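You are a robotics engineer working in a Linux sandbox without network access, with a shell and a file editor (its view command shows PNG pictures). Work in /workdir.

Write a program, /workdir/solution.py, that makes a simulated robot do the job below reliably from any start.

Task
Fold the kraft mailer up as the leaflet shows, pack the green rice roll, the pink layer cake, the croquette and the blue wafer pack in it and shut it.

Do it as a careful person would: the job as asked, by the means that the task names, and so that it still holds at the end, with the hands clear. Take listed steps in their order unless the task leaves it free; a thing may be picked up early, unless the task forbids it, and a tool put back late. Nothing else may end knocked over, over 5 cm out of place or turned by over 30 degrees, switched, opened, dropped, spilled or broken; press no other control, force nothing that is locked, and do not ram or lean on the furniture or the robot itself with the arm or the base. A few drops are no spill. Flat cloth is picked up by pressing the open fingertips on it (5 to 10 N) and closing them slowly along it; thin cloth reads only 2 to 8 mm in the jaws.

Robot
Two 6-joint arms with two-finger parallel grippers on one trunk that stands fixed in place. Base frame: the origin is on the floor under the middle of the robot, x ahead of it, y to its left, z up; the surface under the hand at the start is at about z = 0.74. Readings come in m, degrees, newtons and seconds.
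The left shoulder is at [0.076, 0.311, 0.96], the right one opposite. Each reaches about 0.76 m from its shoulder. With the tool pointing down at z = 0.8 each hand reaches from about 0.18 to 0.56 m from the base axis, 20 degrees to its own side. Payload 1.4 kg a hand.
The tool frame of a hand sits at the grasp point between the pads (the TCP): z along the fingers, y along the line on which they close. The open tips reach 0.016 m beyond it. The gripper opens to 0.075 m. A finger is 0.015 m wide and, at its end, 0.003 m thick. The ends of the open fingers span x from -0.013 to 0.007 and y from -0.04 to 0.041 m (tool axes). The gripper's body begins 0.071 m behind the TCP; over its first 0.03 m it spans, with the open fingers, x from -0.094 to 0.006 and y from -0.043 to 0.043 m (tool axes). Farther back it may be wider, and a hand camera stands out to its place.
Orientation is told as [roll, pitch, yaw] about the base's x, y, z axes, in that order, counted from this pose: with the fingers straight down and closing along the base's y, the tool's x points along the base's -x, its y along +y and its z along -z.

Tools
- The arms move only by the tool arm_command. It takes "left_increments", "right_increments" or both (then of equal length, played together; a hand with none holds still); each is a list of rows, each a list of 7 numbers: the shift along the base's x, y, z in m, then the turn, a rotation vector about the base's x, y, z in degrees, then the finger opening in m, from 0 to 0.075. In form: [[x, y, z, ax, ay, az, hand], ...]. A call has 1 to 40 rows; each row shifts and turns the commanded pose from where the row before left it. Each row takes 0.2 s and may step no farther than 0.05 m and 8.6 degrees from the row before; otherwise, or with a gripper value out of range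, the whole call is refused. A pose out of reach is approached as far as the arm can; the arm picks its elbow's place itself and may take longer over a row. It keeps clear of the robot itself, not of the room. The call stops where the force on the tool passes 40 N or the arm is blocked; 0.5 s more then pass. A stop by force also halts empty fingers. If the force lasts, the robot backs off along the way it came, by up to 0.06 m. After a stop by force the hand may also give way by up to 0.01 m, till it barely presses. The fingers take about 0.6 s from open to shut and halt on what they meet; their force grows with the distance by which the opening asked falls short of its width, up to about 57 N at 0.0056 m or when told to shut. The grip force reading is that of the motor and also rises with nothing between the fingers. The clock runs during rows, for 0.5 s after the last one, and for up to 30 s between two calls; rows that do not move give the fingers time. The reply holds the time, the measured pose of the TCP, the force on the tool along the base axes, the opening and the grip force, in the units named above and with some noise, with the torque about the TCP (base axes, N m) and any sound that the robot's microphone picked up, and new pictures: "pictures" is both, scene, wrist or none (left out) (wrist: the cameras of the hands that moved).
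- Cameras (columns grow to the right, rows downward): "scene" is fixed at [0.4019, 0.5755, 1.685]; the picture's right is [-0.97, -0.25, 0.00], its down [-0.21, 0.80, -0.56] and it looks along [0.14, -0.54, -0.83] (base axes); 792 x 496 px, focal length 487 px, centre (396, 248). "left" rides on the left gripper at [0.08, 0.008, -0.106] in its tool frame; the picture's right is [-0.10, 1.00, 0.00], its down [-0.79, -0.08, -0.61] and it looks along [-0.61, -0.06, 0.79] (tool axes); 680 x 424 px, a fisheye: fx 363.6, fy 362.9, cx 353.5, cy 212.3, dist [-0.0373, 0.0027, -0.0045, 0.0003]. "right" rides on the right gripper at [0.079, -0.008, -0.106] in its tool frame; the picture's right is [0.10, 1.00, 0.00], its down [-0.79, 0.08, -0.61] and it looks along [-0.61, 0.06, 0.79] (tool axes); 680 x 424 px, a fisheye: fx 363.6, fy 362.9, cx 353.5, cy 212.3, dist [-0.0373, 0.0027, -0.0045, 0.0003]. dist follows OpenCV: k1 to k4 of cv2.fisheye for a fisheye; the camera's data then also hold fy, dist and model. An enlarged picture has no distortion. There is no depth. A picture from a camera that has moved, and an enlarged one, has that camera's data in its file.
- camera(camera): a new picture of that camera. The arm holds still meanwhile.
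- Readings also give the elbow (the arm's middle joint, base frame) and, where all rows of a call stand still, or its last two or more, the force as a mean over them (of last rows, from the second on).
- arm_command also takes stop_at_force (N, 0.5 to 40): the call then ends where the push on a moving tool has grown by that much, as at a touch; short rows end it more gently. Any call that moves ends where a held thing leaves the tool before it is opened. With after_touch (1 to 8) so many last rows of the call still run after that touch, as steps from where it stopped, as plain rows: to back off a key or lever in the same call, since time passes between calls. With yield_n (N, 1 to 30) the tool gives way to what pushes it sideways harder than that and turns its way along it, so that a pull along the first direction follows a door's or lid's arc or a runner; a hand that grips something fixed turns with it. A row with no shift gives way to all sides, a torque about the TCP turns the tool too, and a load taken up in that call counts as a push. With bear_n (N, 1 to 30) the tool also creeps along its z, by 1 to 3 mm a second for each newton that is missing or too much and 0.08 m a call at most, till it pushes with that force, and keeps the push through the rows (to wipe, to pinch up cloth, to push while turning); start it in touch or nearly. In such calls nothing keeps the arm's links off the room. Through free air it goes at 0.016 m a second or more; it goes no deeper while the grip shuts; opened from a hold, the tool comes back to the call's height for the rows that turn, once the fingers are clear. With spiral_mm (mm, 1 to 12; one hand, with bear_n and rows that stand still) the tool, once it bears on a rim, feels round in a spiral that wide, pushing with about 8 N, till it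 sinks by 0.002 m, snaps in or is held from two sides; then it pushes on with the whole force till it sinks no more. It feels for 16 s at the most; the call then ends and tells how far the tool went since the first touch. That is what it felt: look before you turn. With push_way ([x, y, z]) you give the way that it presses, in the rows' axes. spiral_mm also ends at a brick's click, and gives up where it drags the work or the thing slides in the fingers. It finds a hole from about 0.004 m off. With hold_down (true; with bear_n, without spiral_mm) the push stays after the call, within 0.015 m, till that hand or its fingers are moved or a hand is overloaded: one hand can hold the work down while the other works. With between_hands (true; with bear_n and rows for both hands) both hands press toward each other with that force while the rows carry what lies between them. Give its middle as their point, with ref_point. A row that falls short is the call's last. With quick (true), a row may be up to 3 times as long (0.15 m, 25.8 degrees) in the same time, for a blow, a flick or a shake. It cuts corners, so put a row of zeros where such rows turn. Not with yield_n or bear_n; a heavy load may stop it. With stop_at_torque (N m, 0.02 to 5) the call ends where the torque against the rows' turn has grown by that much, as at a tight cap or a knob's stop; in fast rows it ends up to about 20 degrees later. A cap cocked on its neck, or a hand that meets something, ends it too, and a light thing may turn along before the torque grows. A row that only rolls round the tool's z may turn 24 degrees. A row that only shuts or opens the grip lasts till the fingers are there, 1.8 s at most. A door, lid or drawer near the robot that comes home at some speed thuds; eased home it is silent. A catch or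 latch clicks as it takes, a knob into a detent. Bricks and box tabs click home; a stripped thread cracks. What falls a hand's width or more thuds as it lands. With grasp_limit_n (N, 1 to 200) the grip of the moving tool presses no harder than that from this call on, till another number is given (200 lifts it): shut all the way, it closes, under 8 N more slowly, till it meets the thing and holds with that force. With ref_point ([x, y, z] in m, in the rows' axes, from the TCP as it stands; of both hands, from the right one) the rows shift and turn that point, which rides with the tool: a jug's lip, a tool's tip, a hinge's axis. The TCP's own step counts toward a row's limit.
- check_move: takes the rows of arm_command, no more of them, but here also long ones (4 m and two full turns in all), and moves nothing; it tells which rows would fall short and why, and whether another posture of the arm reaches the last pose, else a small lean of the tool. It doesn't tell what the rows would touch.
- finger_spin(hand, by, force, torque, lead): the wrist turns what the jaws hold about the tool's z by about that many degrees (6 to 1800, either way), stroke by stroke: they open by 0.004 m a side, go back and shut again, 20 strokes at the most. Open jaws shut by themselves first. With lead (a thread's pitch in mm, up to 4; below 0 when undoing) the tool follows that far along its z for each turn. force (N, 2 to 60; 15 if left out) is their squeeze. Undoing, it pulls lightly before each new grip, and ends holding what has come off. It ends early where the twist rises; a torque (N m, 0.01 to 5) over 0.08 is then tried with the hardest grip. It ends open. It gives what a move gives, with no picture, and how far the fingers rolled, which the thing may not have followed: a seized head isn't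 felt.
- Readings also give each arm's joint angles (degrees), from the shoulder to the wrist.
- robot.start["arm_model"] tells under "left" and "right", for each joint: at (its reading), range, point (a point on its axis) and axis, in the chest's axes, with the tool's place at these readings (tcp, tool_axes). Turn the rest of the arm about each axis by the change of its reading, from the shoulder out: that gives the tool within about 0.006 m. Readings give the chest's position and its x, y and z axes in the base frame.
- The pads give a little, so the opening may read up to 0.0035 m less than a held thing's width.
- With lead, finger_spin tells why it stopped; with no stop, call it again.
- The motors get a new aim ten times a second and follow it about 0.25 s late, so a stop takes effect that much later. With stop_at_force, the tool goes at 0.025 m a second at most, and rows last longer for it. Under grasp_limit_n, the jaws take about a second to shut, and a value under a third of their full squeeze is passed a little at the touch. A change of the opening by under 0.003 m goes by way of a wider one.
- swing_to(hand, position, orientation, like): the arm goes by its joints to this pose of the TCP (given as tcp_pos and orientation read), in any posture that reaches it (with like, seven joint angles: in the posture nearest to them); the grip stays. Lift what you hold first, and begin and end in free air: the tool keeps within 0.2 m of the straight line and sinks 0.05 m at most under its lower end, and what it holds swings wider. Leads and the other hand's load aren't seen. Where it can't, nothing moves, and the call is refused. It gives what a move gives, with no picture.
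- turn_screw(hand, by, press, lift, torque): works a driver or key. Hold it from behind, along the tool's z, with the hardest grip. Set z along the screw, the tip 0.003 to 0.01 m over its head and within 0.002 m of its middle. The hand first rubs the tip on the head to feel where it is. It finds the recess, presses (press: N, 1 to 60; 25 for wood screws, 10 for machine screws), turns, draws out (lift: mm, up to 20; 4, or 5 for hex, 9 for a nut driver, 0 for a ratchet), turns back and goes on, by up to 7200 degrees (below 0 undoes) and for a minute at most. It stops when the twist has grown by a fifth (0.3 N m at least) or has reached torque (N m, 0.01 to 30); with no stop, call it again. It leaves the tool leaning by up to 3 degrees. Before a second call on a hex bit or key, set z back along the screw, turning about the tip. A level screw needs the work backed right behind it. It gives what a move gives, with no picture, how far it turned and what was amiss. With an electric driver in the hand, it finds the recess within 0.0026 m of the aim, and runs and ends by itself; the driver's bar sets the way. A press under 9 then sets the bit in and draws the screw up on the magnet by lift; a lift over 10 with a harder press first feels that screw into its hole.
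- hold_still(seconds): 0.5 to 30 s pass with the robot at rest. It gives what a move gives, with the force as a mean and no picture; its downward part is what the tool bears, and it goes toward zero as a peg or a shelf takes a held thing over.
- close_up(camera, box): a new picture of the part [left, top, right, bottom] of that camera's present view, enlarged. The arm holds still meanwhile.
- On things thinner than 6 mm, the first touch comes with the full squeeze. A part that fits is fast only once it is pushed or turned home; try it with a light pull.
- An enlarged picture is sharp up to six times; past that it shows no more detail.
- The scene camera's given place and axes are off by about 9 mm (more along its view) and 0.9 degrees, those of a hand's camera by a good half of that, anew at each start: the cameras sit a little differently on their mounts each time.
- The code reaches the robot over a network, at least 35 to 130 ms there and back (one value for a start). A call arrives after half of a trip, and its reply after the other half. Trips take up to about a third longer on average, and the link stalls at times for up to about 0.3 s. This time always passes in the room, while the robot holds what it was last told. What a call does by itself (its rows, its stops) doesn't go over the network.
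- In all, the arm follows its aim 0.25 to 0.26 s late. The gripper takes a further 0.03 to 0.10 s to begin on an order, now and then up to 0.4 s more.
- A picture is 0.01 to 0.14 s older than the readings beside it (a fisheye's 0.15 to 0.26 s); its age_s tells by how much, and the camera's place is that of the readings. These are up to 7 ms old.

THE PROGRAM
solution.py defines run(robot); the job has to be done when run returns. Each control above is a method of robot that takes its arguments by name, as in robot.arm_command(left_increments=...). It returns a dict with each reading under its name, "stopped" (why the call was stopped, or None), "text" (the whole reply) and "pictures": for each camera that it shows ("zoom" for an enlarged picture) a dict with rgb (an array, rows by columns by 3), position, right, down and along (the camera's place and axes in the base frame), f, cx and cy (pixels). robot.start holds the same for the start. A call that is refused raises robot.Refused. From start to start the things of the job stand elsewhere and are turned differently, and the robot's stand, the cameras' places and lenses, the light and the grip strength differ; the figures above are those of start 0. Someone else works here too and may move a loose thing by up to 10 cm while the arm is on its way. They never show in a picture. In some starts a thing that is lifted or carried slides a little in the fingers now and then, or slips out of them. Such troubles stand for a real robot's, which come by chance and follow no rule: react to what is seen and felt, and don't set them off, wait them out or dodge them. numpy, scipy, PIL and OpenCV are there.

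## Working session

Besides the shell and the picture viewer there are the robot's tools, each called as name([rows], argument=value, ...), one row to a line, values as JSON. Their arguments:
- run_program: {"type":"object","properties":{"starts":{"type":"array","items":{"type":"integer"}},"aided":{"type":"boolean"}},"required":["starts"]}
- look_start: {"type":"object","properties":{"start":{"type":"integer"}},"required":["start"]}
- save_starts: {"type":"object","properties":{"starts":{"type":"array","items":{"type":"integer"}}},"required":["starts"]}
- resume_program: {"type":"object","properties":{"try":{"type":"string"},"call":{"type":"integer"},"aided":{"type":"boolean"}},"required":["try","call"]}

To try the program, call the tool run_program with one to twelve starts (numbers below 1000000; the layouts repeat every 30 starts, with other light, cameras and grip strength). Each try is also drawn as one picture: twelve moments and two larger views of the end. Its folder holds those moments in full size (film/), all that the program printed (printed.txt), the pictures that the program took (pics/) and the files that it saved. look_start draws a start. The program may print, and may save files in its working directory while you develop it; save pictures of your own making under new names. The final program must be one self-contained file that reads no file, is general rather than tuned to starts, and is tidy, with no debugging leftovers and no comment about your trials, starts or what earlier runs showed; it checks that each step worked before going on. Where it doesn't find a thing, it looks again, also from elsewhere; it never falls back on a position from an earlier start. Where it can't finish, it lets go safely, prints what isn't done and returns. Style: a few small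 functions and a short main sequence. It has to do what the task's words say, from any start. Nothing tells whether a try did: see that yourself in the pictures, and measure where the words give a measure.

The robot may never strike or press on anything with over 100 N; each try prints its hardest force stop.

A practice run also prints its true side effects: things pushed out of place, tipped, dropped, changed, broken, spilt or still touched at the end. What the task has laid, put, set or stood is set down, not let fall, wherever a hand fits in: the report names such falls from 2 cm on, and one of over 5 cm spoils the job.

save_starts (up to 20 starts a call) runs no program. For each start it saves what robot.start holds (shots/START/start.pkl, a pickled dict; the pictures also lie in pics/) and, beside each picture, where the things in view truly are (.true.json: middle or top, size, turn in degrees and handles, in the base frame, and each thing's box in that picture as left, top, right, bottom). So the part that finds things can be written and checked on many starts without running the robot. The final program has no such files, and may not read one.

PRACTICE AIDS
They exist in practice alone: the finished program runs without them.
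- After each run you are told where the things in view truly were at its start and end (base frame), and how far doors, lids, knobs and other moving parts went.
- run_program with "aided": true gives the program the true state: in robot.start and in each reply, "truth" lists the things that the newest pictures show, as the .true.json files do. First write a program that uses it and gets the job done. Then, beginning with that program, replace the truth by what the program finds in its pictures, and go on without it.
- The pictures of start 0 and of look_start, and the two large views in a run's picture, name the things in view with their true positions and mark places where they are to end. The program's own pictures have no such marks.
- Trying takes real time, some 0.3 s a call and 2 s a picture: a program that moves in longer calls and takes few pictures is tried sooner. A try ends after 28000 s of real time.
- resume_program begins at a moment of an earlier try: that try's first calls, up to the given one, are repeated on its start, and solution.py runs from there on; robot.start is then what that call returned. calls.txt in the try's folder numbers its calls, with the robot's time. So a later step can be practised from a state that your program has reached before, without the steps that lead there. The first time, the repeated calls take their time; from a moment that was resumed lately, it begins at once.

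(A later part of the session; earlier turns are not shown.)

```bash
cd /workdir; cat src/g_walls.py src/h_sides.py
```

```text
# ---------------------------------------------------------------- front and back wall

class Hinge:
    """Places and directions about a crease whose flap points `out` when flat and `up` when folded square."""

    def __init__(self, point, out, up=UP):
        self.point, self.out, self.up = point, out, up

    def way(self, degrees):
        return self.out * np.cos(np.radians(degrees)) + self.up * np.sin(np.radians(degrees))

    def at(self, degrees, lever, behind=0.0):
        """The place so many mm from the crease along a flap at this angle, and so many behind the flap."""
        return self.point + (lever * self.way(degrees) + behind * self.way(degrees - 90)) / 1000


def scoop(rig, name, hinge, length, angle):
    """Catch the edge of a flap that lies flat with one finger's pad, and raise the flap by an angle.

    A try that slips off still leaves the edge a little off the table, so that the next one gets under it.
    """
    hand, gap, force = rig.hands[name], 0.066, 5.0

    def pad(point, lean, push=np.zeros(3)):
        axes = tool_axes(leaning(hinge.out, lean), np.cross(UP, hinge.out) * SIDE[name])
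        return point - hinge.way(-lean) * gap / 2, axes, gap, push

    def beside(off, z, lean, forward=0.0, down=0.0):
        return pad(hinge.at(0, length + off, -z), lean, -forward * hinge.out - down * UP)

    def catch(lean):
        return [beside(off, z, lean, forward, down) for off, z, forward, down in (
            (9, 10, 0, 0), (9, 5, 0, 0), (9, 1, 0, 0), (9, -1, 0, 2), (6, -1, 2, 3), (2, -1, 4, 3), (-2, -1, force, 3),
            (-2, -1, force, 3), (0, -1, force, 2), (0, -1, force, 0))]

    rig.move({name: [beside(12, 80, 5), beside(12, 12, 5)]}, speed=0.045)
    rig.move({name: catch(4) + [beside(0, 1, 4, force), beside(0, 3, 4, force), beside(0, 3, 4), beside(12, 4, 4)]})
    for lean in (4, 4, 2, 2, 6, 6, 4, 4):
        rig.move({name: catch(lean)})
        before = hand.pose()[0] + hinge.way(-lean) * gap / 2
        rig.move({name: [beside(0, z, lean + more, force) for z, more in ((1, 0), (3, 0), (4, 5), (5, 12), (6, 18))]})
        flown = (before - hand.pose()[0] - hinge.way(-lean - 18) * gap / 2) @ hinge.out
        log('scoop', round(1000 * flown))  #D
        if flown < 0.009:
            break
        rig.move({name: [beside(0, 12, lean)]})
    first = np.degrees(10 / length)
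    rig.move({name: [pad(hinge.at(first, length), 38, -force * hinge.out)]
              + [pad(hinge.at(a, length - 15), 38, hinge.way(a + 90) * 150 / length - forward * hinge.out)
                 for a, forward in zip(np.linspace(2 * first, angle, 5), (force, 4, 2, 2, 2))]}, speed=0.02)
    rig.wait(3)
    rig.move({name: [pad(hinge.at(angle - 15, length - 15), 38), pad(hinge.at(angle - 20, length + 25), 38)]})


def sweep(rig, name, hinge, stations):
    """Push a wall round its crease with the shut fingers, through stations of angle, lever and lean."""
    path = []
    for a, b in zip(stations, stations[1:]):
        for angle, lever, lean in np.linspace(a, b, 2 + int(abs(b[0] - a[0]) / 10))[bool(path):]:
            axes = tool_axes(leaning(hinge.out, lean), np.cross(UP, hinge.out) * SIDE[name])
            push = hinge.way(angle + 90) * np.interp(angle, [20, 60, 135], [0, 130, 190]) / lever
            path.append((hinge.at(angle, lever, 3), axes, 0.0, push))
    rig.move({name: path}, speed=0.025)


class Hold:
    """One hand's pinch on a panel, by which it bends that panel's creases and holds or moves the whole box.

    The point and the directions of the wrist and of the hand camera are given in the flat blank.
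    """

    def __init__(self, rig, name, panel, point, wrist, camera, clear=70):
        self.rig, self.name, self.panel, self.clear = rig, name, panel, clear
        self.point, self.wrist, self.camera = np.r_[point, 0.0][:3], unit([*wrist, 0]), unit([*camera, 0])

    def pose(self, card, off=0.0):
        R = card.R[NAMES.index(self.panel)]
        return card.on(self.panel, *(self.point + off * self.wrist)), tool_axes(R @ self.wrist, R @ self.camera)

    def held(self):
        return self.rig.holds.get(self.name) == self.panel

    def take(self):
        """Pinch the panel, unless the hand has it already."""
        rig, name = self.rig, self.name
        if not self.held():
            rig.travel({name: (*self.pose(rig.belief.card(), self.clear), 0.04)})
            card = rig.look(name)
            tip, axes = self.pose(card)
            rig.move({name: [(*self.pose(card, self.clear), 0.04), (tip, axes, 0.04)]}, speed=0.02)
            log('take', name, self.panel, 1000 * (rig.hands[name].pose()[0] - tip) @ axes)  #D
            if (tip - rig.hands[name].pose()[0]) @ axes[:, 2] > 0.01:
                raise Failed(f'the {name} fingers landed on an edge')
            rig.move({name: [(None, None, 0.02), (None, None, 0.01), (None, None, 0.0)]}, rest=2)
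            if rig.hands[name].opening < 0.00055:
                raise Failed(f'the {name} hand missed the panel that it was to pinch')
            rig.holds[name] = self.panel
        return self

    def lead(self, end, lift=0.0, force=3.0):
        """Move the hand as its panel moves when the mailer goes over to another state."""
        belief, pose = self.rig.belief, self.rig.riding(self.name, self.panel)
        path = [(*pose(Card(state)), -force * UP) for state in np.linspace(belief.x[belief.CARD], end, 7)]
        if lift:
            tip = path[-1][0]
            path = ([(tip + UP * lift, axes, 0.0) for tip, axes, _, _ in path[:1] + path]
                    + [(tip + UP * z, None, None) for z in np.linspace(lift, 0, 5)[1:]]
                    + [(tip, None, None, -share * force * UP) for share in (0.5, 1.0)])
        self.rig.move({self.name: path[1:]}, speed=0.02, turning=6)

    def bend(self, angles, force=3.0):
        belief = self.rig.belief
        end = belief.x.copy()
        end[[belief.index(crease) for crease in angles]] = np.radians(list(angles.values()))
        self.lead(end[belief.CARD], force=force)
        for crease, angle in angles.items():
            belief.expect(crease, angle, 3)
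        belief.loosen(3, 1.5)

    def carry(self, x, y, yaw, lift=0.012):
        belief = self.rig.belief
        end = belief.x[belief.CARD].copy()
        end[:3] = x, y, end[2] + np.radians(wrap(yaw - np.degrees(end[2])))
        self.lead(end, lift)
        belief.x[belief.CARD] = end
        belief.loosen(5, 3)

    def roll(self, degrees, force=3.0):
        """Tip the box by so much about its edge on this hand's side."""
        card = self.rig.belief.card()
        (tip, axes), edge = self.rig.hands[self.name].aim, card.at(-SIDE[self.name] * 92, 0, 0)
        R = spin(card.way(0, -SIDE[self.name]), degrees)
        self.rig.move({self.name: [(edge + R @ (tip - edge), R @ axes, 0.0, -force * UP)]}, turning=4)

    def release(self):
        if self.held():
            tip, axes = self.rig.hands[self.name].aim
            self.rig.holds[self.name] = None
            self.rig.move({self.name: [(None, None, width) for width in (0.004, 0.008, 0.014, 0.022, 0.03)]
                           + [(tip - (self.clear + 10) / 1000 * axes[:, 2], None, None)]})
            self.rig.belief.loosen(3, 1.5)


def front_hold(rig, name):
    u = -SIDE[name]
    return Hold(rig, name, 'front', (u * 59, -100), (u * 0.53, -1), (u, 0))


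def flatten_front(rig, name, force):
    """With the outer finger of the hand that pinches it, press the front wall down and let it rise again.

    Returns whether the wall went nearly flat.
    """
    card, hand, gap = rig.belief.card(), rig.hands[name], 0.04
    hinge = Hinge(card.at(-SIDE[name] * 64, -58, 0.8), card.way(0, -1))
    axes = tool_axes(slanted(card, name, 29, 25), card.way(-SIDE[name], 0))
    across = axes[:, 1] * np.sign(axes[:, 1] @ card.way(0, 1)) * gap / 2

    def pad(angle, push=0.0):
        return hinge.at(angle, 51, 2) + across, axes, gap, push * hinge.way(angle + 85)

    rig.holds[name] = None
    rig.move({name: [pad(88), pad(100, 3), pad(115, 4), pad(130, 4.5), pad(145, 7), pad(155, force - 2), pad(163, force)]},
             speed=0.015)
    rig.wait(8)
    peek(rig, name)  #D
    _, ahead, higher = card.local(hand.pose()[0]) - card.local(hand.aim[0])
    rig.move({name: [pad(145, 4), pad(130), pad(115), pad(100), pad(92), (pad(92)[0] - 0.07 * axes[:, 2], None, None)]})
    rig.belief.loosen(3, 1.5)
    if ahead < -12:
        raise Failed('the finger slid off the front wall')
    rig.belief.expect('front', 98, 6)
    for side in 'LR':
        rig.belief.expect('front ear ' + side, -40, 8)
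    return higher < 5


def crease_front(rig):
    """While one hand holds the base down, the other lifts the front wall off the table."""
    card, name, holder, side = rig.belief.card(), rig.front_hand, rig.lid_hand, SIDE[rig.lid_hand]
    rig.press_on(holder, card.at(30 * side, 15, 1.6), tool_axes(leaning(card.way(0, 1), 45), card.way(-side, 0)), 20)
    card = rig.look(name)
    for _ in range(4):
        if card.angle['front'] < 25:
            scoop(rig, name, Hinge(card.at(30 * side, -58, 0.8), card.way(0, -1)), 61, 74)
            rig.belief.expect('front', 25, 12)
            card = rig.look(name, unsure=['front'])
    if card.angle['front'] < 25:
        raise Failed('the front wall could not be lifted off the table')
    rig.move({name: [(card.at(30 * side, -130, 90), None, None)]})
    rig.lift_off(holder)
    rig.belief.expect('front', card.angle['front'] - 6, 5)


def get_under_lid(rig):
    """One hand presses the front wall down, which tips the blank up, and the other slides its fingers under the lid."""
    card, name, tipper, side = rig.belief.card(), rig.lid_hand, rig.front_hand, SIDE[rig.lid_hand]
    axes = tool_axes(leaning(card.way(0, -1), 15), card.way(-side, 0))
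    rig.travel({name: (card.at(0, 330, 90), tool_axes(leaning(card.way(0, 1), 55), card.way(-side, 0)), 0.0),
                tipper: (card.at(0, -80, 90), axes, 0.0)})
    card = rig.look(*HANDS, mm=4)
    front, back = (Hinge(card.at(0, v * 58, 0.8), card.way(0, v)) for v in (-1, 1))
    under, flat = max(4, card.angle['back'] - 12), card.angle['back'] < 16
    arc = [(front.at(angle, 42, -1), None, None) for angle in np.linspace(card.angle['front'] + 20, 0, 8)]
    sweep(rig, name, back, [(under + 12, 275, 55), (under, 265, 55)])
    if flat:
        rig.move({tipper: arc + [(None, None, None, -2 * UP)]}, speed=0.02)
    peek(rig, tipper)  #D
    sweep(rig, name, back, [(under, 265, 55), (under, 205, 55)])
    if flat:
        rig.move({tipper: arc[::-1] + [(card.at(0, -70, 90), None, None)]}, speed=0.02)
        rig.belief.expect('front', 30, 5)
    return under


def raise_back(rig):
    """While one hand holds the base down, the other bends the back wall over until it will stay upright."""
    name, holder, side = rig.lid_hand, rig.front_hand, SIDE[rig.lid_hand]
    under, card = get_under_lid(rig), rig.belief.card()
    rig.press_on(holder, card.at(0, -28, 1.6), tool_axes(leaning(card.way(0, -1), 45), card.way(-side, 0)), 20)
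    rig.belief.expect('back', under + 3, 4)
    rig.belief.expect('lid', 5, 3)
    card = rig.look(*HANDS, mm=5)
    hinge = Hinge(card.at(0, 58, 0.8), card.way(0, 1))
    sweep(rig, name, hinge, [(under, 205, 55), (max(under, 55), 210, 55), (70, 170, 55), (75, 45, 50), (120, 45, 30),
                             (153, 45, 22)])
    rig.wait(15)
    peek(rig, name)  #D
    sweep(rig, name, hinge, [(153, 45, 22), (70, 45, 35), (55, 80, 45)])
    for crease, angle in (('back', 82), ('lid', 0), ('back ear L', -6), ('back ear R', -6)):
        rig.belief.expect(crease, angle, 6)
    rig.move({name: [(card.at(0, 200, 120), None, None)]}, speed=0.045)
    rig.travel({name: (card.at(-60 * side, 290, 240), tool_axes(UP, side * LEFT), 0.075)})
    rig.lift_off(holder, 0.05)
    if rig.look(*HANDS, unsure=['back']).angle['back'] < 68:
        raise Failed('the back wall did not stay up')


def turn_round(rig):
    """Carry the mailer round by its front wall, so that this wall faces the robot."""
    name, side = rig.front_hand, SIDE[rig.lid_hand]
    x, y, bearing = rig.station(0.25, 0.42)
    yaw = bearing - 90 + 15 * side
    hold = Hold(rig, name, 'front', (40 * side, -100), (0, -1), (-side, 0)).take()
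    hold.bend({'front': 88})
    rig.wait(4)
    hold.bend({'front': 78})
    hold.carry(x + 0.015, y, yaw)
    rig.look(rig.lid_hand)
    hold.bend({'front': 56})
    hold.carry(x + 0.015 + 0.2 * abs(y), y, yaw, lift=0)
    hold.release()
    rig.belief.expect('front', 50, 8)
    rig.park(name)
    if abs(wrap(rig.look(*HANDS, mm=6, unsure=['front', 'back']).yaw - yaw)) > 25:
        raise Failed('the mailer could not be turned round')


def raise_front(rig):
    """Square the mailer and bend its front wall so far that it stands upright by itself."""
    name, holder, side = rig.lid_hand, rig.front_hand, SIDE[rig.lid_hand]
    x, y, bearing = rig.station(0.25, 0.42)
    hold = front_hold(rig, name).take()
    hold.bend({'front': 90})
    hold.carry(x, y, bearing - 90)
    card = rig.look(holder, unsure=['front', 'back'])
    if not card.near(x, y, bearing - 90):
        raise Failed('the mailer could not be set square')
    rig.press_on(holder, card.at(44 * side, 30, 1.6), tool_axes(slanted(card, holder, 30, 8), card.way(side, 0)), 16)
    for force in (15, 19, 23):
        hold.take()
        if flatten_front(rig, name, force):
            break
    rig.lift_off(holder)
    rig.park(*HANDS)
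    if rig.look(*HANDS, unsure=['front']).angle['front'] < 85:
        raise Failed('the front wall did not stay up')


# ---------------------------------------------------------------- ears and side walls

LETTER = {'left': 'L', 'right': 'R'}
BACK_STOP = 91.5  # the angle at which the back wall's folded ears meet the base


def slanted(card, name, outward, forward):
    """The direction that leans from the vertical to the hand's own side and to the box's front by these angles."""
    return unit(UP + np.tan(np.radians(outward)) * card.way(-SIDE[name], 0) + np.tan(np.radians(forward)) * card.way(0, -1))


def fold_ear(rig, name, wall, most=172):
    """Sweep the ear on this hand's side of the front or back wall round, nearly flat against that wall."""
    card, back = rig.belief.card(), wall == 'back'
    own, ear = card.way(-SIDE[name], 0), f'{wall} ear {LETTER[name]}'
    hinge = Hinge(card.on(wall, -SIDE[name] * 89.4, 84 if back else -84), own, card.R[NAMES.index(wall)][:, 2])
    axes = tool_axes(slanted(card, name, *((42, 22) if back else (32, -8))), own + 0.45 * back * card.way(0, 1))
    first = min(card.angle[ear], 60) - 6
    rig.move({name: [(hinge.at(first, 110, 12) + UP * 0.06, axes, 0.0), (hinge.at(first, 85, 12), None, None),
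                     (hinge.at(first, 37, 10), None, None)]}, speed=0.04)
    rig.move({name: [(hinge.at(a, 35, 5) - UP * np.interp(a, [70, 130], [0, 0.012 * back]), None, None, 2.5 * hinge.way(a + 90))
                     for a in np.linspace(first, most, 11)[1:]]}, speed=0.02)
    rig.wait(5 if back else 1.5)
    peek(rig, name)  #D
    rig.move({name: [(hinge.at(a, 35, 5), None, None) for a in range(most - 20, 45, -20)]
              + [(hinge.at(30, 90) + UP * 0.05, None, None)]})
    rig.belief.expect(ear, 90, 8)
    rig.belief.doubt('back', 5)


def side_path(card, name):
    """The open hand's way to a side flap, and its way round it: it raises the flap and rolls the inner wall down."""
    own, front, u = card.way(-SIDE[name], 0), card.way(0, -1), -SIDE[name]
    foot, top = Hinge(card.at(u * 91.7, -15, 0.8), own), Hinge(card.at(u * 88.5, -15, 62.8), UP, -own)

    def pose(hinge, angle, lever, outward, forward, gap, force):
        axes = spin(np.cross(UP, own), outward) @ tool_axes(leaning(front, forward), front)
        across = axes[:, 1] * np.sign(axes[:, 1] @ own)
        return hinge.at(angle, lever, 2) + across * gap / 2000, axes, gap / 1000, force * hinge.way(angle + 90)

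    roll = [pose(top, 90, 52, 25, 25, 62, 2), pose(top, 120, 52, 18, 25, 55, 2), pose(top, 150, 52, 8, 25, 34, 1),
            pose(top, 175, 50, 0, 25, 14, 0)]
    if card.angle['outer ' + LETTER[name]] > 30:
        return [pose(foot, 80, 90, 45, 25, 75, 0), pose(top, 55, 55, 42, 25, 72, 0)] + roll
    return [pose(foot, 8, 145, 35, 0, 0, 0), pose(foot, 7, 105, 40, 0, 0, 0), pose(foot, 30, 110, 45, 5, 0, 1),
            pose(foot, 50, 113, 45, 10, 0, 1), pose(foot, 70, 114, 35, 20, 25, 1), pose(foot, 90, 114, 25, 25, 50, 1),
            pose(top, 30, 52, 25, 25, 55, 2), pose(top, 60, 52, 25, 25, 60, 2)] + roll


def click_home(rig, name, holder, clicks):
    """Squeeze a rolled wall and push its inner layer down, harder each time, until so many tabs have clicked."""
    hand, tip = rig.hands[name], rig.hands[name].aim[0]
    for squeeze, push in ((28, 13), (40, 16), (40, 20), (55, 24)):
        rig.move({name: [(tip, None, 0.0)]}, grasp_limit_n=squeeze, rest=2)
        if hand.opening < 0.0035:
            return False
        if push > 16:
            holder.release()
        if hand.opening < 0.009:
            rig.move({name: [(tip, None, 0.0)]}, grasp_limit_n=0.75 * push, rest=1)
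            rig.move({name: [(tip - UP * 0.003, None, 0.0, -push * UP)]}, rest=2)
        peek(rig, name, hand.opening, rig.clicks)  #D
        if rig.clicks >= clicks:
            rig.move({name: [(tip, None, 0.0)]}, grasp_limit_n=200, rest=2)
            return True
    return False


def roll_side(rig, name, holder):
    """Raise the side wall on this hand's side, roll its inner wall down and press its tabs home."""
    belief, L = rig.belief, LETTER[name]
    path, creases = side_path(belief.card(), name), [f'{part} {L}' for part in ('outer', 'top', 'inner')]
    rig.move({name: [(path[0][0] + UP * 0.08, *path[0][1:3]), path[0]]}, speed=0.04)
    if path[0][0][2] < TABLE + 0.04:
        holder.roll(9)
        rig.move({name: [path[1]]})
        holder.roll(-9, 8)
    for back, part in ((88.5, path[1:-3]), (90, path[-3:])):
        holder.bend({'back': back}, force=8)
        peek(rig, name, 'back', back)  #D
        rig.move({name: part}, speed=0.015)
    peek(rig, name, 'rolled')  #D
    if click_home(rig, name, holder, 2 if name == rig.front_hand else 4):
        for crease in creases:
            belief.expect(crease, 90, 0.5)
        rig.holds[name] = creases[0]
        return
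    rig.move({name: [pose[:3] for pose in path[:-5:-1]] + [(path[-4][0] + UP * 0.07, None, 0.075)]}, grasp_limit_n=200)
    rig.park(name)
    for crease, angle in zip(creases, (30, 25, 35)):
        belief.expect(crease, angle, 12)
    if rig.look(name, 'scene', mm=5, unsure=creases).angle[creases[0]] < 30:
        belief.expect('back ear ' + L, 10, 12)
    raise Failed(f'the tabs of the {name} wall did not click home')


def side_hold(rig, name):
    u = -SIDE[name]
    return Hold(rig, name, 'outer ' + LETTER[name], (u * 124, -12, 2.5), (u, -0.55), (0, -1))


def ear_hold(rig, name):
    u = -SIDE[name]
    return Hold(rig, name, 'back ear ' + LETTER[name], (u * 120, 92), (u * 0.9, 1), (u, -0.9))


def open_ears(card, name):
    return [wall for wall in ('back', 'front') if card.angle[f'{wall} ear {LETTER[name]}'] < 72]


def fold_ears(rig, name):
    """Fold in both ears on one hand's side while the other hand holds the front wall."""
    card = rig.look(name, unsure=['back'])
    for _ in range(5):
        if open_ears(card, name):
            wall = open_ears(card, name)[0]
            fold_ear(rig, name, wall)
            card = rig.look(name, unsure=[f'{wall} ear {LETTER[name]}', 'back'])
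    if open_ears(card, name):
        raise Failed(f'the {name} ears did not stay folded')


def first_ears(rig):
    name = rig.front_hand
    if open_ears(rig.belief.card(), name):
        hold = front_hold(rig, rig.lid_hand).take()
        hold.bend({'front': 90})
        fold_ears(rig, name)
        hold.release()
        rig.belief.expect('front', 92, 4)
        rig.park(*HANDS)
    if open_ears(rig.look(*HANDS, unsure=['back', 'back ear ' + LETTER[name], 'front ear ' + LETTER[name]]), name):
        raise Failed(f'the {name} ears did not stay folded')


def second_ears(rig):
    front_hold(rig, rig.front_hand).take().bend({'front': 90})
    fold_ears(rig, rig.lid_hand)


def first_side(rig):
    """While one hand holds the back wall upright by its ear, the other rolls its side wall."""
    name = rig.front_hand
    if any(open_ears(rig.belief.card(), hand) for hand in HANDS):
        first_ears(rig)
        second_ears(rig)
    hold = ear_hold(rig, rig.lid_hand).take()
    hold.bend({'back': 93, hold.panel: 90}, force=8)
    front_hold(rig, name).release()
    rig.belief.expect('front', 92, 4)
    rig.park(name)
    if rig.look(name, unsure=['back']).angle['back'] < 82:
        raise Failed('the back wall could not be held upright')
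    rig.belief.expect('back', BACK_STOP, 0.5)
    rig.hands[hold.name].aim = rig.hands[hold.name].pose()
    roll_side(rig, name, hold)
    hold.release()
    rig.belief.expect('back', 89, 2)
    rig.park(hold.name)


def second_side(rig):
    """While one hand holds the finished side wall, the other rolls its own."""
    name, hold = rig.lid_hand, side_hold(rig, rig.front_hand).take()
    rig.look(name)
    roll_side(rig, name, hold)
    side_hold(rig, name).release()
    rig.park(name)


def centre_box(rig):
    """Set the box where both hands reach into it."""
    place = 0.442, rig.station(0.13, 0.0)[1], -90
    hold = side_hold(rig, rig.front_hand).take()
    hold.carry(*place)
    hold.release()
    rig.park(*HANDS)
    if not rig.look(*HANDS, 'scene', mm=5).near(*place):
        raise Failed('the box could not be set in place')
```

```bash
cd /workdir; cat src/i_pack.py src/j_lid.py src/k_main.py
```

```text
# ---------------------------------------------------------------- packing

class Snack:
    """A snack's hand, hue and least colour strength, size, the shape of its coloured part, and its place in the box."""

    def __init__(self, name, hand, hue, strength, size, corner, foot, slot):
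        self.name, self.hand, self.hue, self.strength, self.slot = name, hand, hue, strength, slot
        self.size = np.array(size) / 1000
        ball = unit(np.array([p for p in np.ndindex(3, 3, 3) if p != (1, 1, 1)]) - 1) * corner / 1000
        core = np.array(list(np.ndindex(2, 2, 2))) * 2 - 1
        self.shape = (core[:, None] * (self.size / 2 - corner / 1000) + ball).reshape(-1, 3)
        self.shape[:, 2] = np.maximum(self.shape[:, 2], foot / 1000 - self.size[2] / 2)

    def patches(self, picture):
        """The convex outlines of the patches of this snack's colour."""
        log = np.log(cv2.GaussianBlur(picture['rgb'].astype(np.float32), (0, 0), 0.8) + 8)
        colour = ((log[..., 0] - log[..., 1]) + 1j * (log[..., 2] - log[..., 1])) * np.exp(-1j * np.radians(self.hue))
        least = max(self.strength, np.percentile(colour.real, 90) + 0.1)
        mask = (colour.real > least) & (np.abs(colour.imag) < 0.4 * colour.real) & (log.max(2) > 3.6)
        mask = (cv2.blur(mask.astype(np.float32), (3, 3)) > 0.4).astype(np.uint8)
        near = int(0.016 * picture['f'] / max(picture['position'][2] - TABLE, 0.1))
        count, groups = cv2.connectedComponents(cv2.dilate(mask, np.ones((near, near))))
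        patches = [np.argwhere((groups == k) & (mask > 0))[:, ::-1] for k in range(1, count)]
        return [cv2.convexHull(np.ascontiguousarray(p, np.int32))[:, 0] + 0.5 for p in patches if len(p) > 25]

    def find(self, belief, picture, z=TABLE + 0.0135):
        """The snack's middle, the yaw of its length, and how well its patch fits (0 to 1); None if it is not seen."""
        cam, best = belief.camera(picture)[0], None

        def footprint(pixels):
            m = cv2.moments(cv2.convexHull((1000 * on_plane(cam, pixels, z)[:, :2]).astype(np.float32)))
            spread = np.sqrt(np.abs(np.linalg.eigvalsh([[m['mu20'], m['mu11']], [m['mu11'], m['mu02']]])) / max(m['m00'], 1))
            return (np.array([m['m10'], m['m01'], 0.0]) / max(m['m00'], 1) / 1000 + UP * z,
                    np.degrees(np.arctan2(2 * m['mu11'], m['mu20'] - m['mu02'])) / 2, spread + 1e-3)

        for patch in self.patches(picture):
            seen = middle, yaw, _ = footprint(patch)
            if not (0.12 < middle[0] < 0.85 and abs(middle[1]) < 0.7):
                continue
            for _ in range(6):
                drawn = footprint(project(cam, middle + self.shape @ spin(UP, yaw).T))
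                middle, yaw = middle + seen[0] - drawn[0], yaw + np.clip(wrap(2 * (seen[1] - drawn[1])) / 2, -15, 15)
            fit = np.prod(np.minimum(seen[2] / drawn[2], drawn[2] / seen[2]))
            if fit > 0.35 and (best is None or fit > best[2]):
                best = middle, yaw, fit
        return best


SNACKS = [Snack('green rice roll', 'left', -114, 0.35, (66, 28, 21), 8, 0, (-44, 34)),
          Snack('pink layer cake', 'left', 16, 0.38, (54, 32, 20), 1, 12, (-46, -19)),
          Snack('croquette', 'right', -64, 0.62, (66, 27, 21), 10, 0, (26, 34)),
          Snack('blue wafer pack', 'right', 124, 0.26, (61, 32, 18), 3, 0, (24, -19))]


def spot(rig, snack, *cameras):
    """The best sight of a snack in new pictures of these cameras, or None."""
    sights = [snack.find(rig.belief, rig.picture(camera)) for camera in cameras]
    return max([sight for sight in sights if sight], key=lambda sight: sight[2], default=None)


def search(rig, snack):
    """Look for a snack from several places until it is seen."""
    side = SIDE[snack.hand]
    for x, y, camera in ((0.38, 0.38, -AHEAD), (0.36, 0.25, side * LEFT), (0.34, 0.45, side * LEFT - AHEAD),
                         (0.34, 0.3, -side * LEFT - AHEAD), (0.45, 0.3, -AHEAD)):
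        rig.travel({snack.hand: (np.array([x, side * y, 0.98]), tool_axes(UP, camera), 0.0)})
        sight = spot(rig, snack, snack.hand)
        if not sight or sight[2] < 0.6:
            sight = max([s for s in (sight, spot(rig, snack, 'scene')) if s], key=lambda s: s[2], default=None)
        if sight:
            return sight
    raise Failed(f'the {snack.name} was not found')


def grip_axes(hand, sight):
    """The most upright way of the hand to span a snack that lies so; None if it is out of reach."""
    tip, yaw = sight[0] - UP * 0.0065, sight[1]
    home = unit((hand.chain.points[1] - tip) * [1, 1, 0])
    for lean, tilt, twist in ((0, 0, 0), (0, 6, 0), (12, 6, 0), (24, 8, 0), (24, 10, 12), (30, 10, 20), (34, 10, 27)):
        for way in sorted((spin(UP, yaw + half) @ AHEAD for half in (0, 180)), key=lambda way: -way @ home):
            way = spin(UP, np.clip(np.degrees(np.arcsin(np.cross(way, home)[2])), -twist, twist)) @ way
            across = np.cross(UP, way)
            axes = spin(way, -tilt * np.sign(across @ home)) @ tool_axes(leaning(way, lean), way)
            if all(hand.reaches(tip + UP * z, axes) for z in (0.0, 0.06)):
                return axes
    return None


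def lower(rig, name, tip, slack):
    """Go gently down to a point. Returns whether the fingertips got to within so much of its height."""
    rig.move({name: [(tip, None, None)]}, speed=0.007)
    return rig.hands[name].pose()[0][2] < tip[2] + slack


def holds(rig, snack):
    hand = rig.hands[snack.hand]
    return 0.014 < hand.opening < snack.size[1] + 0.008 and hand.squeeze > 4


def pick(rig, snack, sight, spare):
    """Close in on a snack, looking on the way, and take it with fingers this much wider. Returns whether it is held."""
    name, height = snack.hand, 0.06
    for _ in range(6):
        tip = sight[0] * [1, 1, 0] + UP * (TABLE + 0.007)
        axes = grip_axes(rig.hands[name], sight)
        if axes is None:
            return False
        across = unit(axes[:, 1] * [1, 1, 0])
        askew = abs(across @ spin(UP, sight[1]) @ AHEAD)
        rig.travel({name: (tip + UP * height, axes, snack.size[1] + spare + 0.02 * askew)})
        before, sight = sight, spot(rig, snack, name)
        log('pick', snack.name, height, sight and (sight[0] * 1000, round(sight[1]), round(sight[2], 2)), rig.robot.seen.get(snack.name, {}).get('centre'), rig.robot.seen.get(snack.name, {}).get('yaw'), 'lean', round(np.degrees(np.arccos(-axes[2, 2]))))  #D
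        if not sight:
            return False
        shift = sight[0] - before[0]
        if abs(shift @ across) > 0.009 or np.linalg.norm(shift) > 0.02 or abs(wrap(2 * (sight[1] - before[1]))) > 16:
            rig.move({name: [(tip + UP * 0.06, None, None)]})
            height = 0.06
        elif height > 0.03:
            height = 0.026
        else:
            tip += (shift + across * (shift @ across)) / 2
            if lower(rig, name, tip, 0.009):
                rig.move({name: [(None, None, 0.0)]}, grasp_limit_n=14, rest=2)
            rig.move({name: [(tip + UP * 0.04, None, None)]}, speed=0.012)
            return holds(rig, snack)
    return False


def set_down(rig, snack, tip):
    """Lower a held snack until it lies, open the fingers a little and draw them out along their length."""
    name, hand = snack.hand, rig.hands[snack.hand]
    lower(rig, name, tip, 1.0)
    rig.move({name: [(None, None, hand.opening + more) for more in (0.0, 0.004, 0.008)]}, grasp_limit_n=200, rest=1)
    rig.move({name: [(tip - 0.04 * hand.aim[1][:, 2], None, None)]}, speed=0.02)


def place(rig, snack):
    """Carry a snack into the box, where there is most room, then over to its place, and set it down there."""
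    name, hand, belief, (u, v) = snack.hand, rig.hands[snack.hand], rig.belief, snack.slot
    lean, forward = min(np.degrees(np.arcsin(-hand.aim[1][2, 0])), 22), 21 if v > 0 else 5

    def pose(u, v, z):
        card = belief.card()
        return card.at(u, v, z), tool_axes(slanted(card, name, lean, forward), card.way(-SIDE[name], 0)), None

    rig.travel({name: pose(-SIDE[name] * 180, -20, 48)})
    rig.move({name: [pose(-SIDE[name] * 160, -20, 95)]})
    for _ in range(4):
        if not holds(rig, snack):
            return
        rig.move({name: [pose(u, -18, 95)]})
        picture = rig.picture(name)
        belief.loosen(8, 4)
        belief.update([picture])
        tip = hand.pose()[0]
        sight = snack.find(belief, picture, tip[2] + 0.0065)
        off = np.clip(1000 * (sight[0] - tip) @ belief.card().axes[:, 0] - 4 * SIDE[name], -20, 20) if sight else 0.0
        log('held', snack.name, round(hand.opening, 4), sight and (belief.card().local(sight[0]) - belief.card().local(tip), round(sight[1]), round(sight[2], 2)))  #D
        way_in = np.sign(u) * 44 - off, min(v, 16)
        rig.move({name: [pose(*way_in, 80)]})
        if all(lower(rig, name, pose(*way_in, z)[0], 0.008) for z in (46, 19)):
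            rig.move({name: [pose(u - off, v, 19)]}, speed=0.008)
            set_down(rig, snack, pose(u - off, v, 3 + abs(forward) / 4)[0])
            rig.move({name: [pose(u, -18, 100)]})
            return
    rig.move({name: [pose(u, -18, 95), pose(-SIDE[name] * 190, -20, 95), pose(-SIDE[name] * 190, -20, 25)]})
    set_down(rig, snack, pose(-SIDE[name] * 190, -20, 6)[0])


def slide(rig, name, point, axes, way, force):
    """Press the shut fingertips on a point and move them on by a way, with what lies under them."""
    rig.travel({name: (point + UP * 0.05, axes, 0.0)})
    rig.move({name: [(point + UP * 0.025, None, None)]})
    lower(rig, name, point - UP * 0.004, 1.0)
    rig.move({name: [(point, None, None, -force * UP), (point + way, None, None, force * (0.5 * unit(way) - UP))]}, speed=0.01)
    rig.lift_off(name, 0.06)


def coax(rig, snack, sight):
    """Draw a snack that lies beyond the hand's grasp nearer, with its tray or else by its top. Returns its new sight."""
    name, hand = snack.hand, rig.hands[snack.hand]
    home = (hand.chain.points[1] - sight[0]) * [1, 1, 0]
    way = unit(home) * np.clip(np.linalg.norm(home) - 0.545, 0.04, 0.08)
    axes = hand.within_reach(sight[0] + UP * 0.03, tool_axes(UP, SIDE[name] * np.cross(home, UP) + 0.3 * home), 0.49)
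    rig.travel({name: (sight[0] + 0.03 * unit(home) + UP * 0.04, axes, 0.0)})
    middle, yaw, _ = spot(rig, snack, name) or sight
    beside = spin(UP, yaw) @ LEFT * 0.036
    beside *= np.sign(beside @ home)
    slide(rig, name, middle + beside - UP * 0.01, axes, way, 7)
    sight = search(rig, snack)
    log('coax', snack.name, middle * 1000, way * 1000, sight[0] * 1000)  #D
    if (sight[0] - middle) @ way > 0.35 * way @ way:
        rig.strokes_back.append((name, middle + beside / 2 - UP * 0.01 + 0.8 * way, axes, -way, 7))
        return sight
    slide(rig, name, sight[0] + UP * snack.size[2] / 2, axes, 0.035 * unit(way), 4)
    return search(rig, snack)


def too_far(rig, snack, sight, spare):
    """Whether a snack would be beyond the hand's grasp if it lay so much farther from the shoulder."""
    hand = rig.hands[snack.hand]
    away = unit((sight[0] - hand.chain.points[1]) * [1, 1, 0])
    return not in_box(rig, sight) and grip_axes(hand, (sight[0] + spare * away, sight[1])) is None


def in_box(rig, sight):
    return bool(sight) and (np.abs(rig.belief.card().local(sight[0])[:2]) < [88, 58]).all()


def pack_one(rig, snack, tries):
    """Make one try at packing a snack. Returns whether it is then seen to lie in the box."""
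    sight = search(rig, snack)
    for _ in range(3 * (tries > 0)):
        if too_far(rig, snack, sight, 0.008 * tries):
            sight = coax(rig, snack, sight)
    if not in_box(rig, sight) and pick(rig, snack, sight, (0.03, 0.03, 0.013)[tries % 3]):
        place(rig, snack)
        picture = rig.picture(snack.hand)
        rig.belief.loosen(5, 3)
        rig.belief.update([picture])
        sight = snack.find(rig.belief, picture, TABLE + 0.012)
        log('packed', snack.name, sight and (rig.belief.card().local(sight[0]), round(sight[1]), round(sight[2], 2)))  #D
    rig.move({snack.hand: [(np.maximum(rig.hands[snack.hand].aim[0], [0, -1, 0.86]), None, None)]})
    rig.park(snack.hand)
    return in_box(rig, sight)


def pack(rig):
    """Pack the snacks in turn; one that is far off or will not come waits until the others are in."""
    for tries in range(6):
        for snack in SNACKS:
            if snack.name not in rig.packed and pack_one(rig, snack, tries):
                rig.packed.add(snack.name)
    for snack in SNACKS:
        if snack.name not in rig.packed:
            raise Failed(f'the {snack.name} could not be packed')


def return_trays(rig):
    """Slide a tray that was drawn nearer back to where it stood."""
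    while rig.strokes_back:
        stroke = rig.strokes_back.pop()
        slide(rig, *stroke)
        rig.park(stroke[0])


# ---------------------------------------------------------------- the lid

def follow(rig, angles, poses, speed=0.02):
    """Take creases to new angles, with each hand posed by a function of the card."""
    belief = rig.belief
    end = belief.x.copy()
    end[[belief.index(crease) for crease in angles]] = np.radians(list(angles.values()))
    count = 2 + int(np.abs(end - belief.x).max() / np.radians(10))
    cards = [Card(state) for state in np.linspace(belief.x[belief.CARD], end[belief.CARD], count)[1:]]
    rig.move({name: [pose(card) for card in cards] for name, pose in poses.items()}, speed=speed, turning=6)
    for crease, angle in angles.items():
        belief.expect(crease, angle, 4)
    belief.loosen(3, 1.5)


def lid_hold(rig):
    return Hold(rig, 'right', 'lid', (53, 196, 0.8), (1.43, 1), (-1, 1.43))


def wing_hinge(card):
    lid = card.R[NAMES.index('lid')]
    return Hinge(card.on('lid', 83.3, 196), lid[:, 0], lid[:, 2])


def wing_path(card, hold):
    """The open hand's way round the right wing: one finger folds it flat, the other backs the lid."""
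    hinge, axes = wing_hinge(card), hold.pose(card)[1]
    stations = ((-15, 75, 20), (-20, 34, 20), (0, 32, 20), (30, 32, 32), (60, 32, 43), (90, 32, 45), (110, 32, 38),
                (130, 32, 27), (150, 31, 16), (170, 30, 6))
    return [(hinge.at(angle, lever, 2) - hinge.up * gap / 2000, axes, gap / 1000,
             np.interp(angle, [0, 90, 150], [0, 3, 0]) * hinge.way(angle + 90)) for angle, lever, gap in stations]


def fingertip(panel, point, axes, force):
    """A pose function for shut fingertips that push on the outer face of a panel."""
    k = NAMES.index(panel)
    return lambda card: (card.on(panel, *point), axes, 0.0, force * card.R[k][:, 2])


def right_wing(rig):
    """While the left hand steadies the lid, the right one folds its wing flat and pinches wing and lid together."""
    rig.look(*HANDS, mm=4)
    steady = Hold(rig, 'left', 'lid', (-60, 208), (-1.43, 1), (-1, -1.43), 85)
    steady.take()
    card, hold = rig.look('right'), lid_hold(rig)
    path = wing_path(card, hold)
    rig.travel({'right': (path[0][0] + card.axes @ [0.02, -0.04, 0.03], *path[0][1:3])})
    rig.move({'right': path[:1]})
    rig.move({'right': path[1:]}, speed=0.015)
    rig.move({'right': [(*hold.pose(card), 0.0)]}, rest=3)
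    rig.belief.expect('wing R', 172, 1)
    steady.release()


def left_wing(rig):
    """The left hand pushes its wing in, and the right one lowers the lid until that wing is inside the wall."""
    card = rig.look('left')
    axes = tool_axes(slanted(card, 'left', 55, 0), card.way(-1, 0))
    wing = fingertip('wing L', (-121, 192, -5), axes, 2)
    rig.move({'left': [(card.on('wing L', u, v, -12), axes, 0.0) for u, v in ((-175, 200), (-121, 192))]}, speed=0.04)
    follow(rig, {'wing L': 102}, {'left': wing})
    peek(rig, 'left')  #D
    follow(rig, {'lid': 45}, {'left': wing, 'right': rig.riding('right', 'lid')})
    card = rig.belief.card()
    rig.move({'left': [(card.on('wing L', -121, 192, -20), None, None),
                       (card.on('wing L', -121, 192, -60) + UP * 0.05, None, None)]})
    rig.belief.expect('wing L', 88, 4)


def tuck_in(rig):
    """The left fingertips bend the tuck and keep it bent while the right hand lowers it behind the front wall."""
    belief, k = rig.belief, NAMES.index('tuck')
    card = belief.card()
    axes = tool_axes(slanted(card, 'left', 25, 28), card.way(-1, 0))
    rig.travel({'left': (card.at(-130, -30, 210), axes, 0.0)})
    card = rig.look(*HANDS)
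    keep, first, force = rig.riding('right', 'lid'), card.angle['lid'], np.array([0.0, 0.0, 3.0])
    rig.move({'left': [(card.on('tuck', -5, 280, off), axes, 0.0) for off in (-35, -10)]})
    for lid, tuck in [(first, a) for a in range(10, 111, 10)] + [(46, 114), (52, 113), (58, 111), (64, 108), (72, 103)]:
        belief.expect('lid', lid, 3)
        belief.expect('tuck', tuck, 4)
        card = belief.card()
        goal = card.on('tuck', -5, 233.8 + np.interp(tuck if lid < 46 else 118, [80, 118], [47, 36]), -3)
        for _ in range(3):
            push = card.R[k] @ force
            rig.move({'left': [(goal, axes, 0.0, push)], 'right': [(*keep(card), -push * [1, 1, 0.7])]})
            short = (goal - rig.hands['left'].pose()[0]) @ card.R[k] * [0, 1, 1]
            force = np.clip(force + 200 * short, [0, -4, 0], [0, 4, 12])
            if np.linalg.norm(short) < 0.004:
                break
        if lid >= 46: peek(rig, 'left', force)  #D
    rig.move({'left': [(card.on('tuck', -5, 264, -25), None, None), (card.at(-20, -85, 135), None, None)],
              'right': [(None, None, None)]})
    belief.expect('tuck', 100, 5)


def shut_lid(rig):
    """The left hand takes the lid over, the right one draws out from under it, and the left one presses it shut."""
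    card = rig.belief.card()
    axes = tool_axes(slanted(card, 'left', 20, 0), card.way(-1, 0))
    rig.move({'left': [(card.on('lid', -15, 195, -40), axes, 0.0)]})
    card = rig.look('left')
    finger = fingertip('lid', (-15, 195, -2), axes, 3)
    rig.move({'left': [(card.on('lid', -15, 195, -8), axes, 0.0), finger(card)]}, speed=0.01)
    (tip, grip), (across, along, inward) = rig.hands['right'].aim, card.R[NAMES.index('lid')].T
    pivot = tip + 0.03 * across
    rig.move({'right': [(pivot + spin(along, a) @ (tip - pivot) - up * inward, spin(along, a) @ grip, gap) for a, gap, up in
                        ((0, 0.004, 0), (7, 0.009, 0), (14, 0.018, 0.002), (22, 0.032, 0.005))]}, turning=4)
    peek(rig, 'left')  #D
    tip, grip = rig.hands['right'].aim
    rig.move({'right': [(tip - 0.1 * grip[:, 2], None, None)]}, speed=0.015)
    rig.belief.expect('wing R', 100, 5)
    rig.park('right')
    rig.look('right', mm=8)
    press_lid(rig)


def press_lid(rig):
    """The left fingertips push the lid down onto the walls and hold it there a while."""
    card = rig.belief.card()
    finger = fingertip('lid', (-15, 195, -2), tool_axes(slanted(card, 'left', 20, 0), card.way(-1, 0)), 3)
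    follow(rig, {'lid': 90, 'tuck': 88}, {'left': finger})
    rig.move({'left': [(None, None, None, -8 * UP)]})
    rig.wait(6)
    peek(rig, 'left')  #D
    rig.lift_off('left')
    rig.park('left')
    rig.belief.expect('lid', 87, 6)
    if rig.look(*HANDS, 'scene').angle['lid'] < 86:
        raise Failed('the lid did not stay shut')


# ---------------------------------------------------------------- the job

STEPS = (look_round, lay_out, crease_front, raise_back, turn_round, raise_front, first_ears, second_ears, first_side,
         second_side, centre_box, pack, return_trays, right_wing, left_wing, tuck_in, shut_lid)


def let_go(rig):
    """Open both hands, draw them back and up, and see how the mailer stands."""
    troubles = Failed, rig.robot.Refused
    for name, hand in rig.hands.items():
        tip, axes = hand.pose()
        back = np.clip(0.93 - tip[2], 0, 0.08)
        with suppress(*troubles):
            rig.move({name: [(tip, axes, max(hand.opening, 0.012) + 0.012)]}, grasp_limit_n=200, rest=2)
            rig.move({name: [(tip + back * (0.4 * UP - axes[:, 2]), None, None)]}, speed=0.015)
    rig.holds.clear()
    for name in HANDS:
        with suppress(*troubles):
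            rig.park(name)
    boxed = min(rig.belief.card().angle['outer ' + side] for side in 'LR') > 45
    loose = [crease for crease in CREASES if crease.startswith(('lid', 'tuck', 'wing') if boxed else ('front', 'back'))]
    for crease in loose:
        rig.belief.doubt(crease, 4)
    rig.look(*HANDS, 'scene', mm=8, unsure=loose, lost=True)


def attempt(rig, step):
    """Do a step, letting go and starting it afresh if it goes wrong. Returns what was wrong in the end, or None."""
    for _ in range(3):
        try:
            return step(rig)
        except (Failed, rig.robot.Refused) as error:
            trouble = error
            log('RETRY', step.__name__, error)  #D
            let_go(rig)
    return trouble


def run(robot):
    rig = Rig(robot)
    for k, step in enumerate(STEPS):
        trouble = attempt(rig, step)
        if trouble:
            print(f'Stopped: {trouble}. Not done:', ', '.join(s.__name__.replace('_', ' ') for s in STEPS[k:]))
            return
    print('The mailer is folded, packed and shut.')
```

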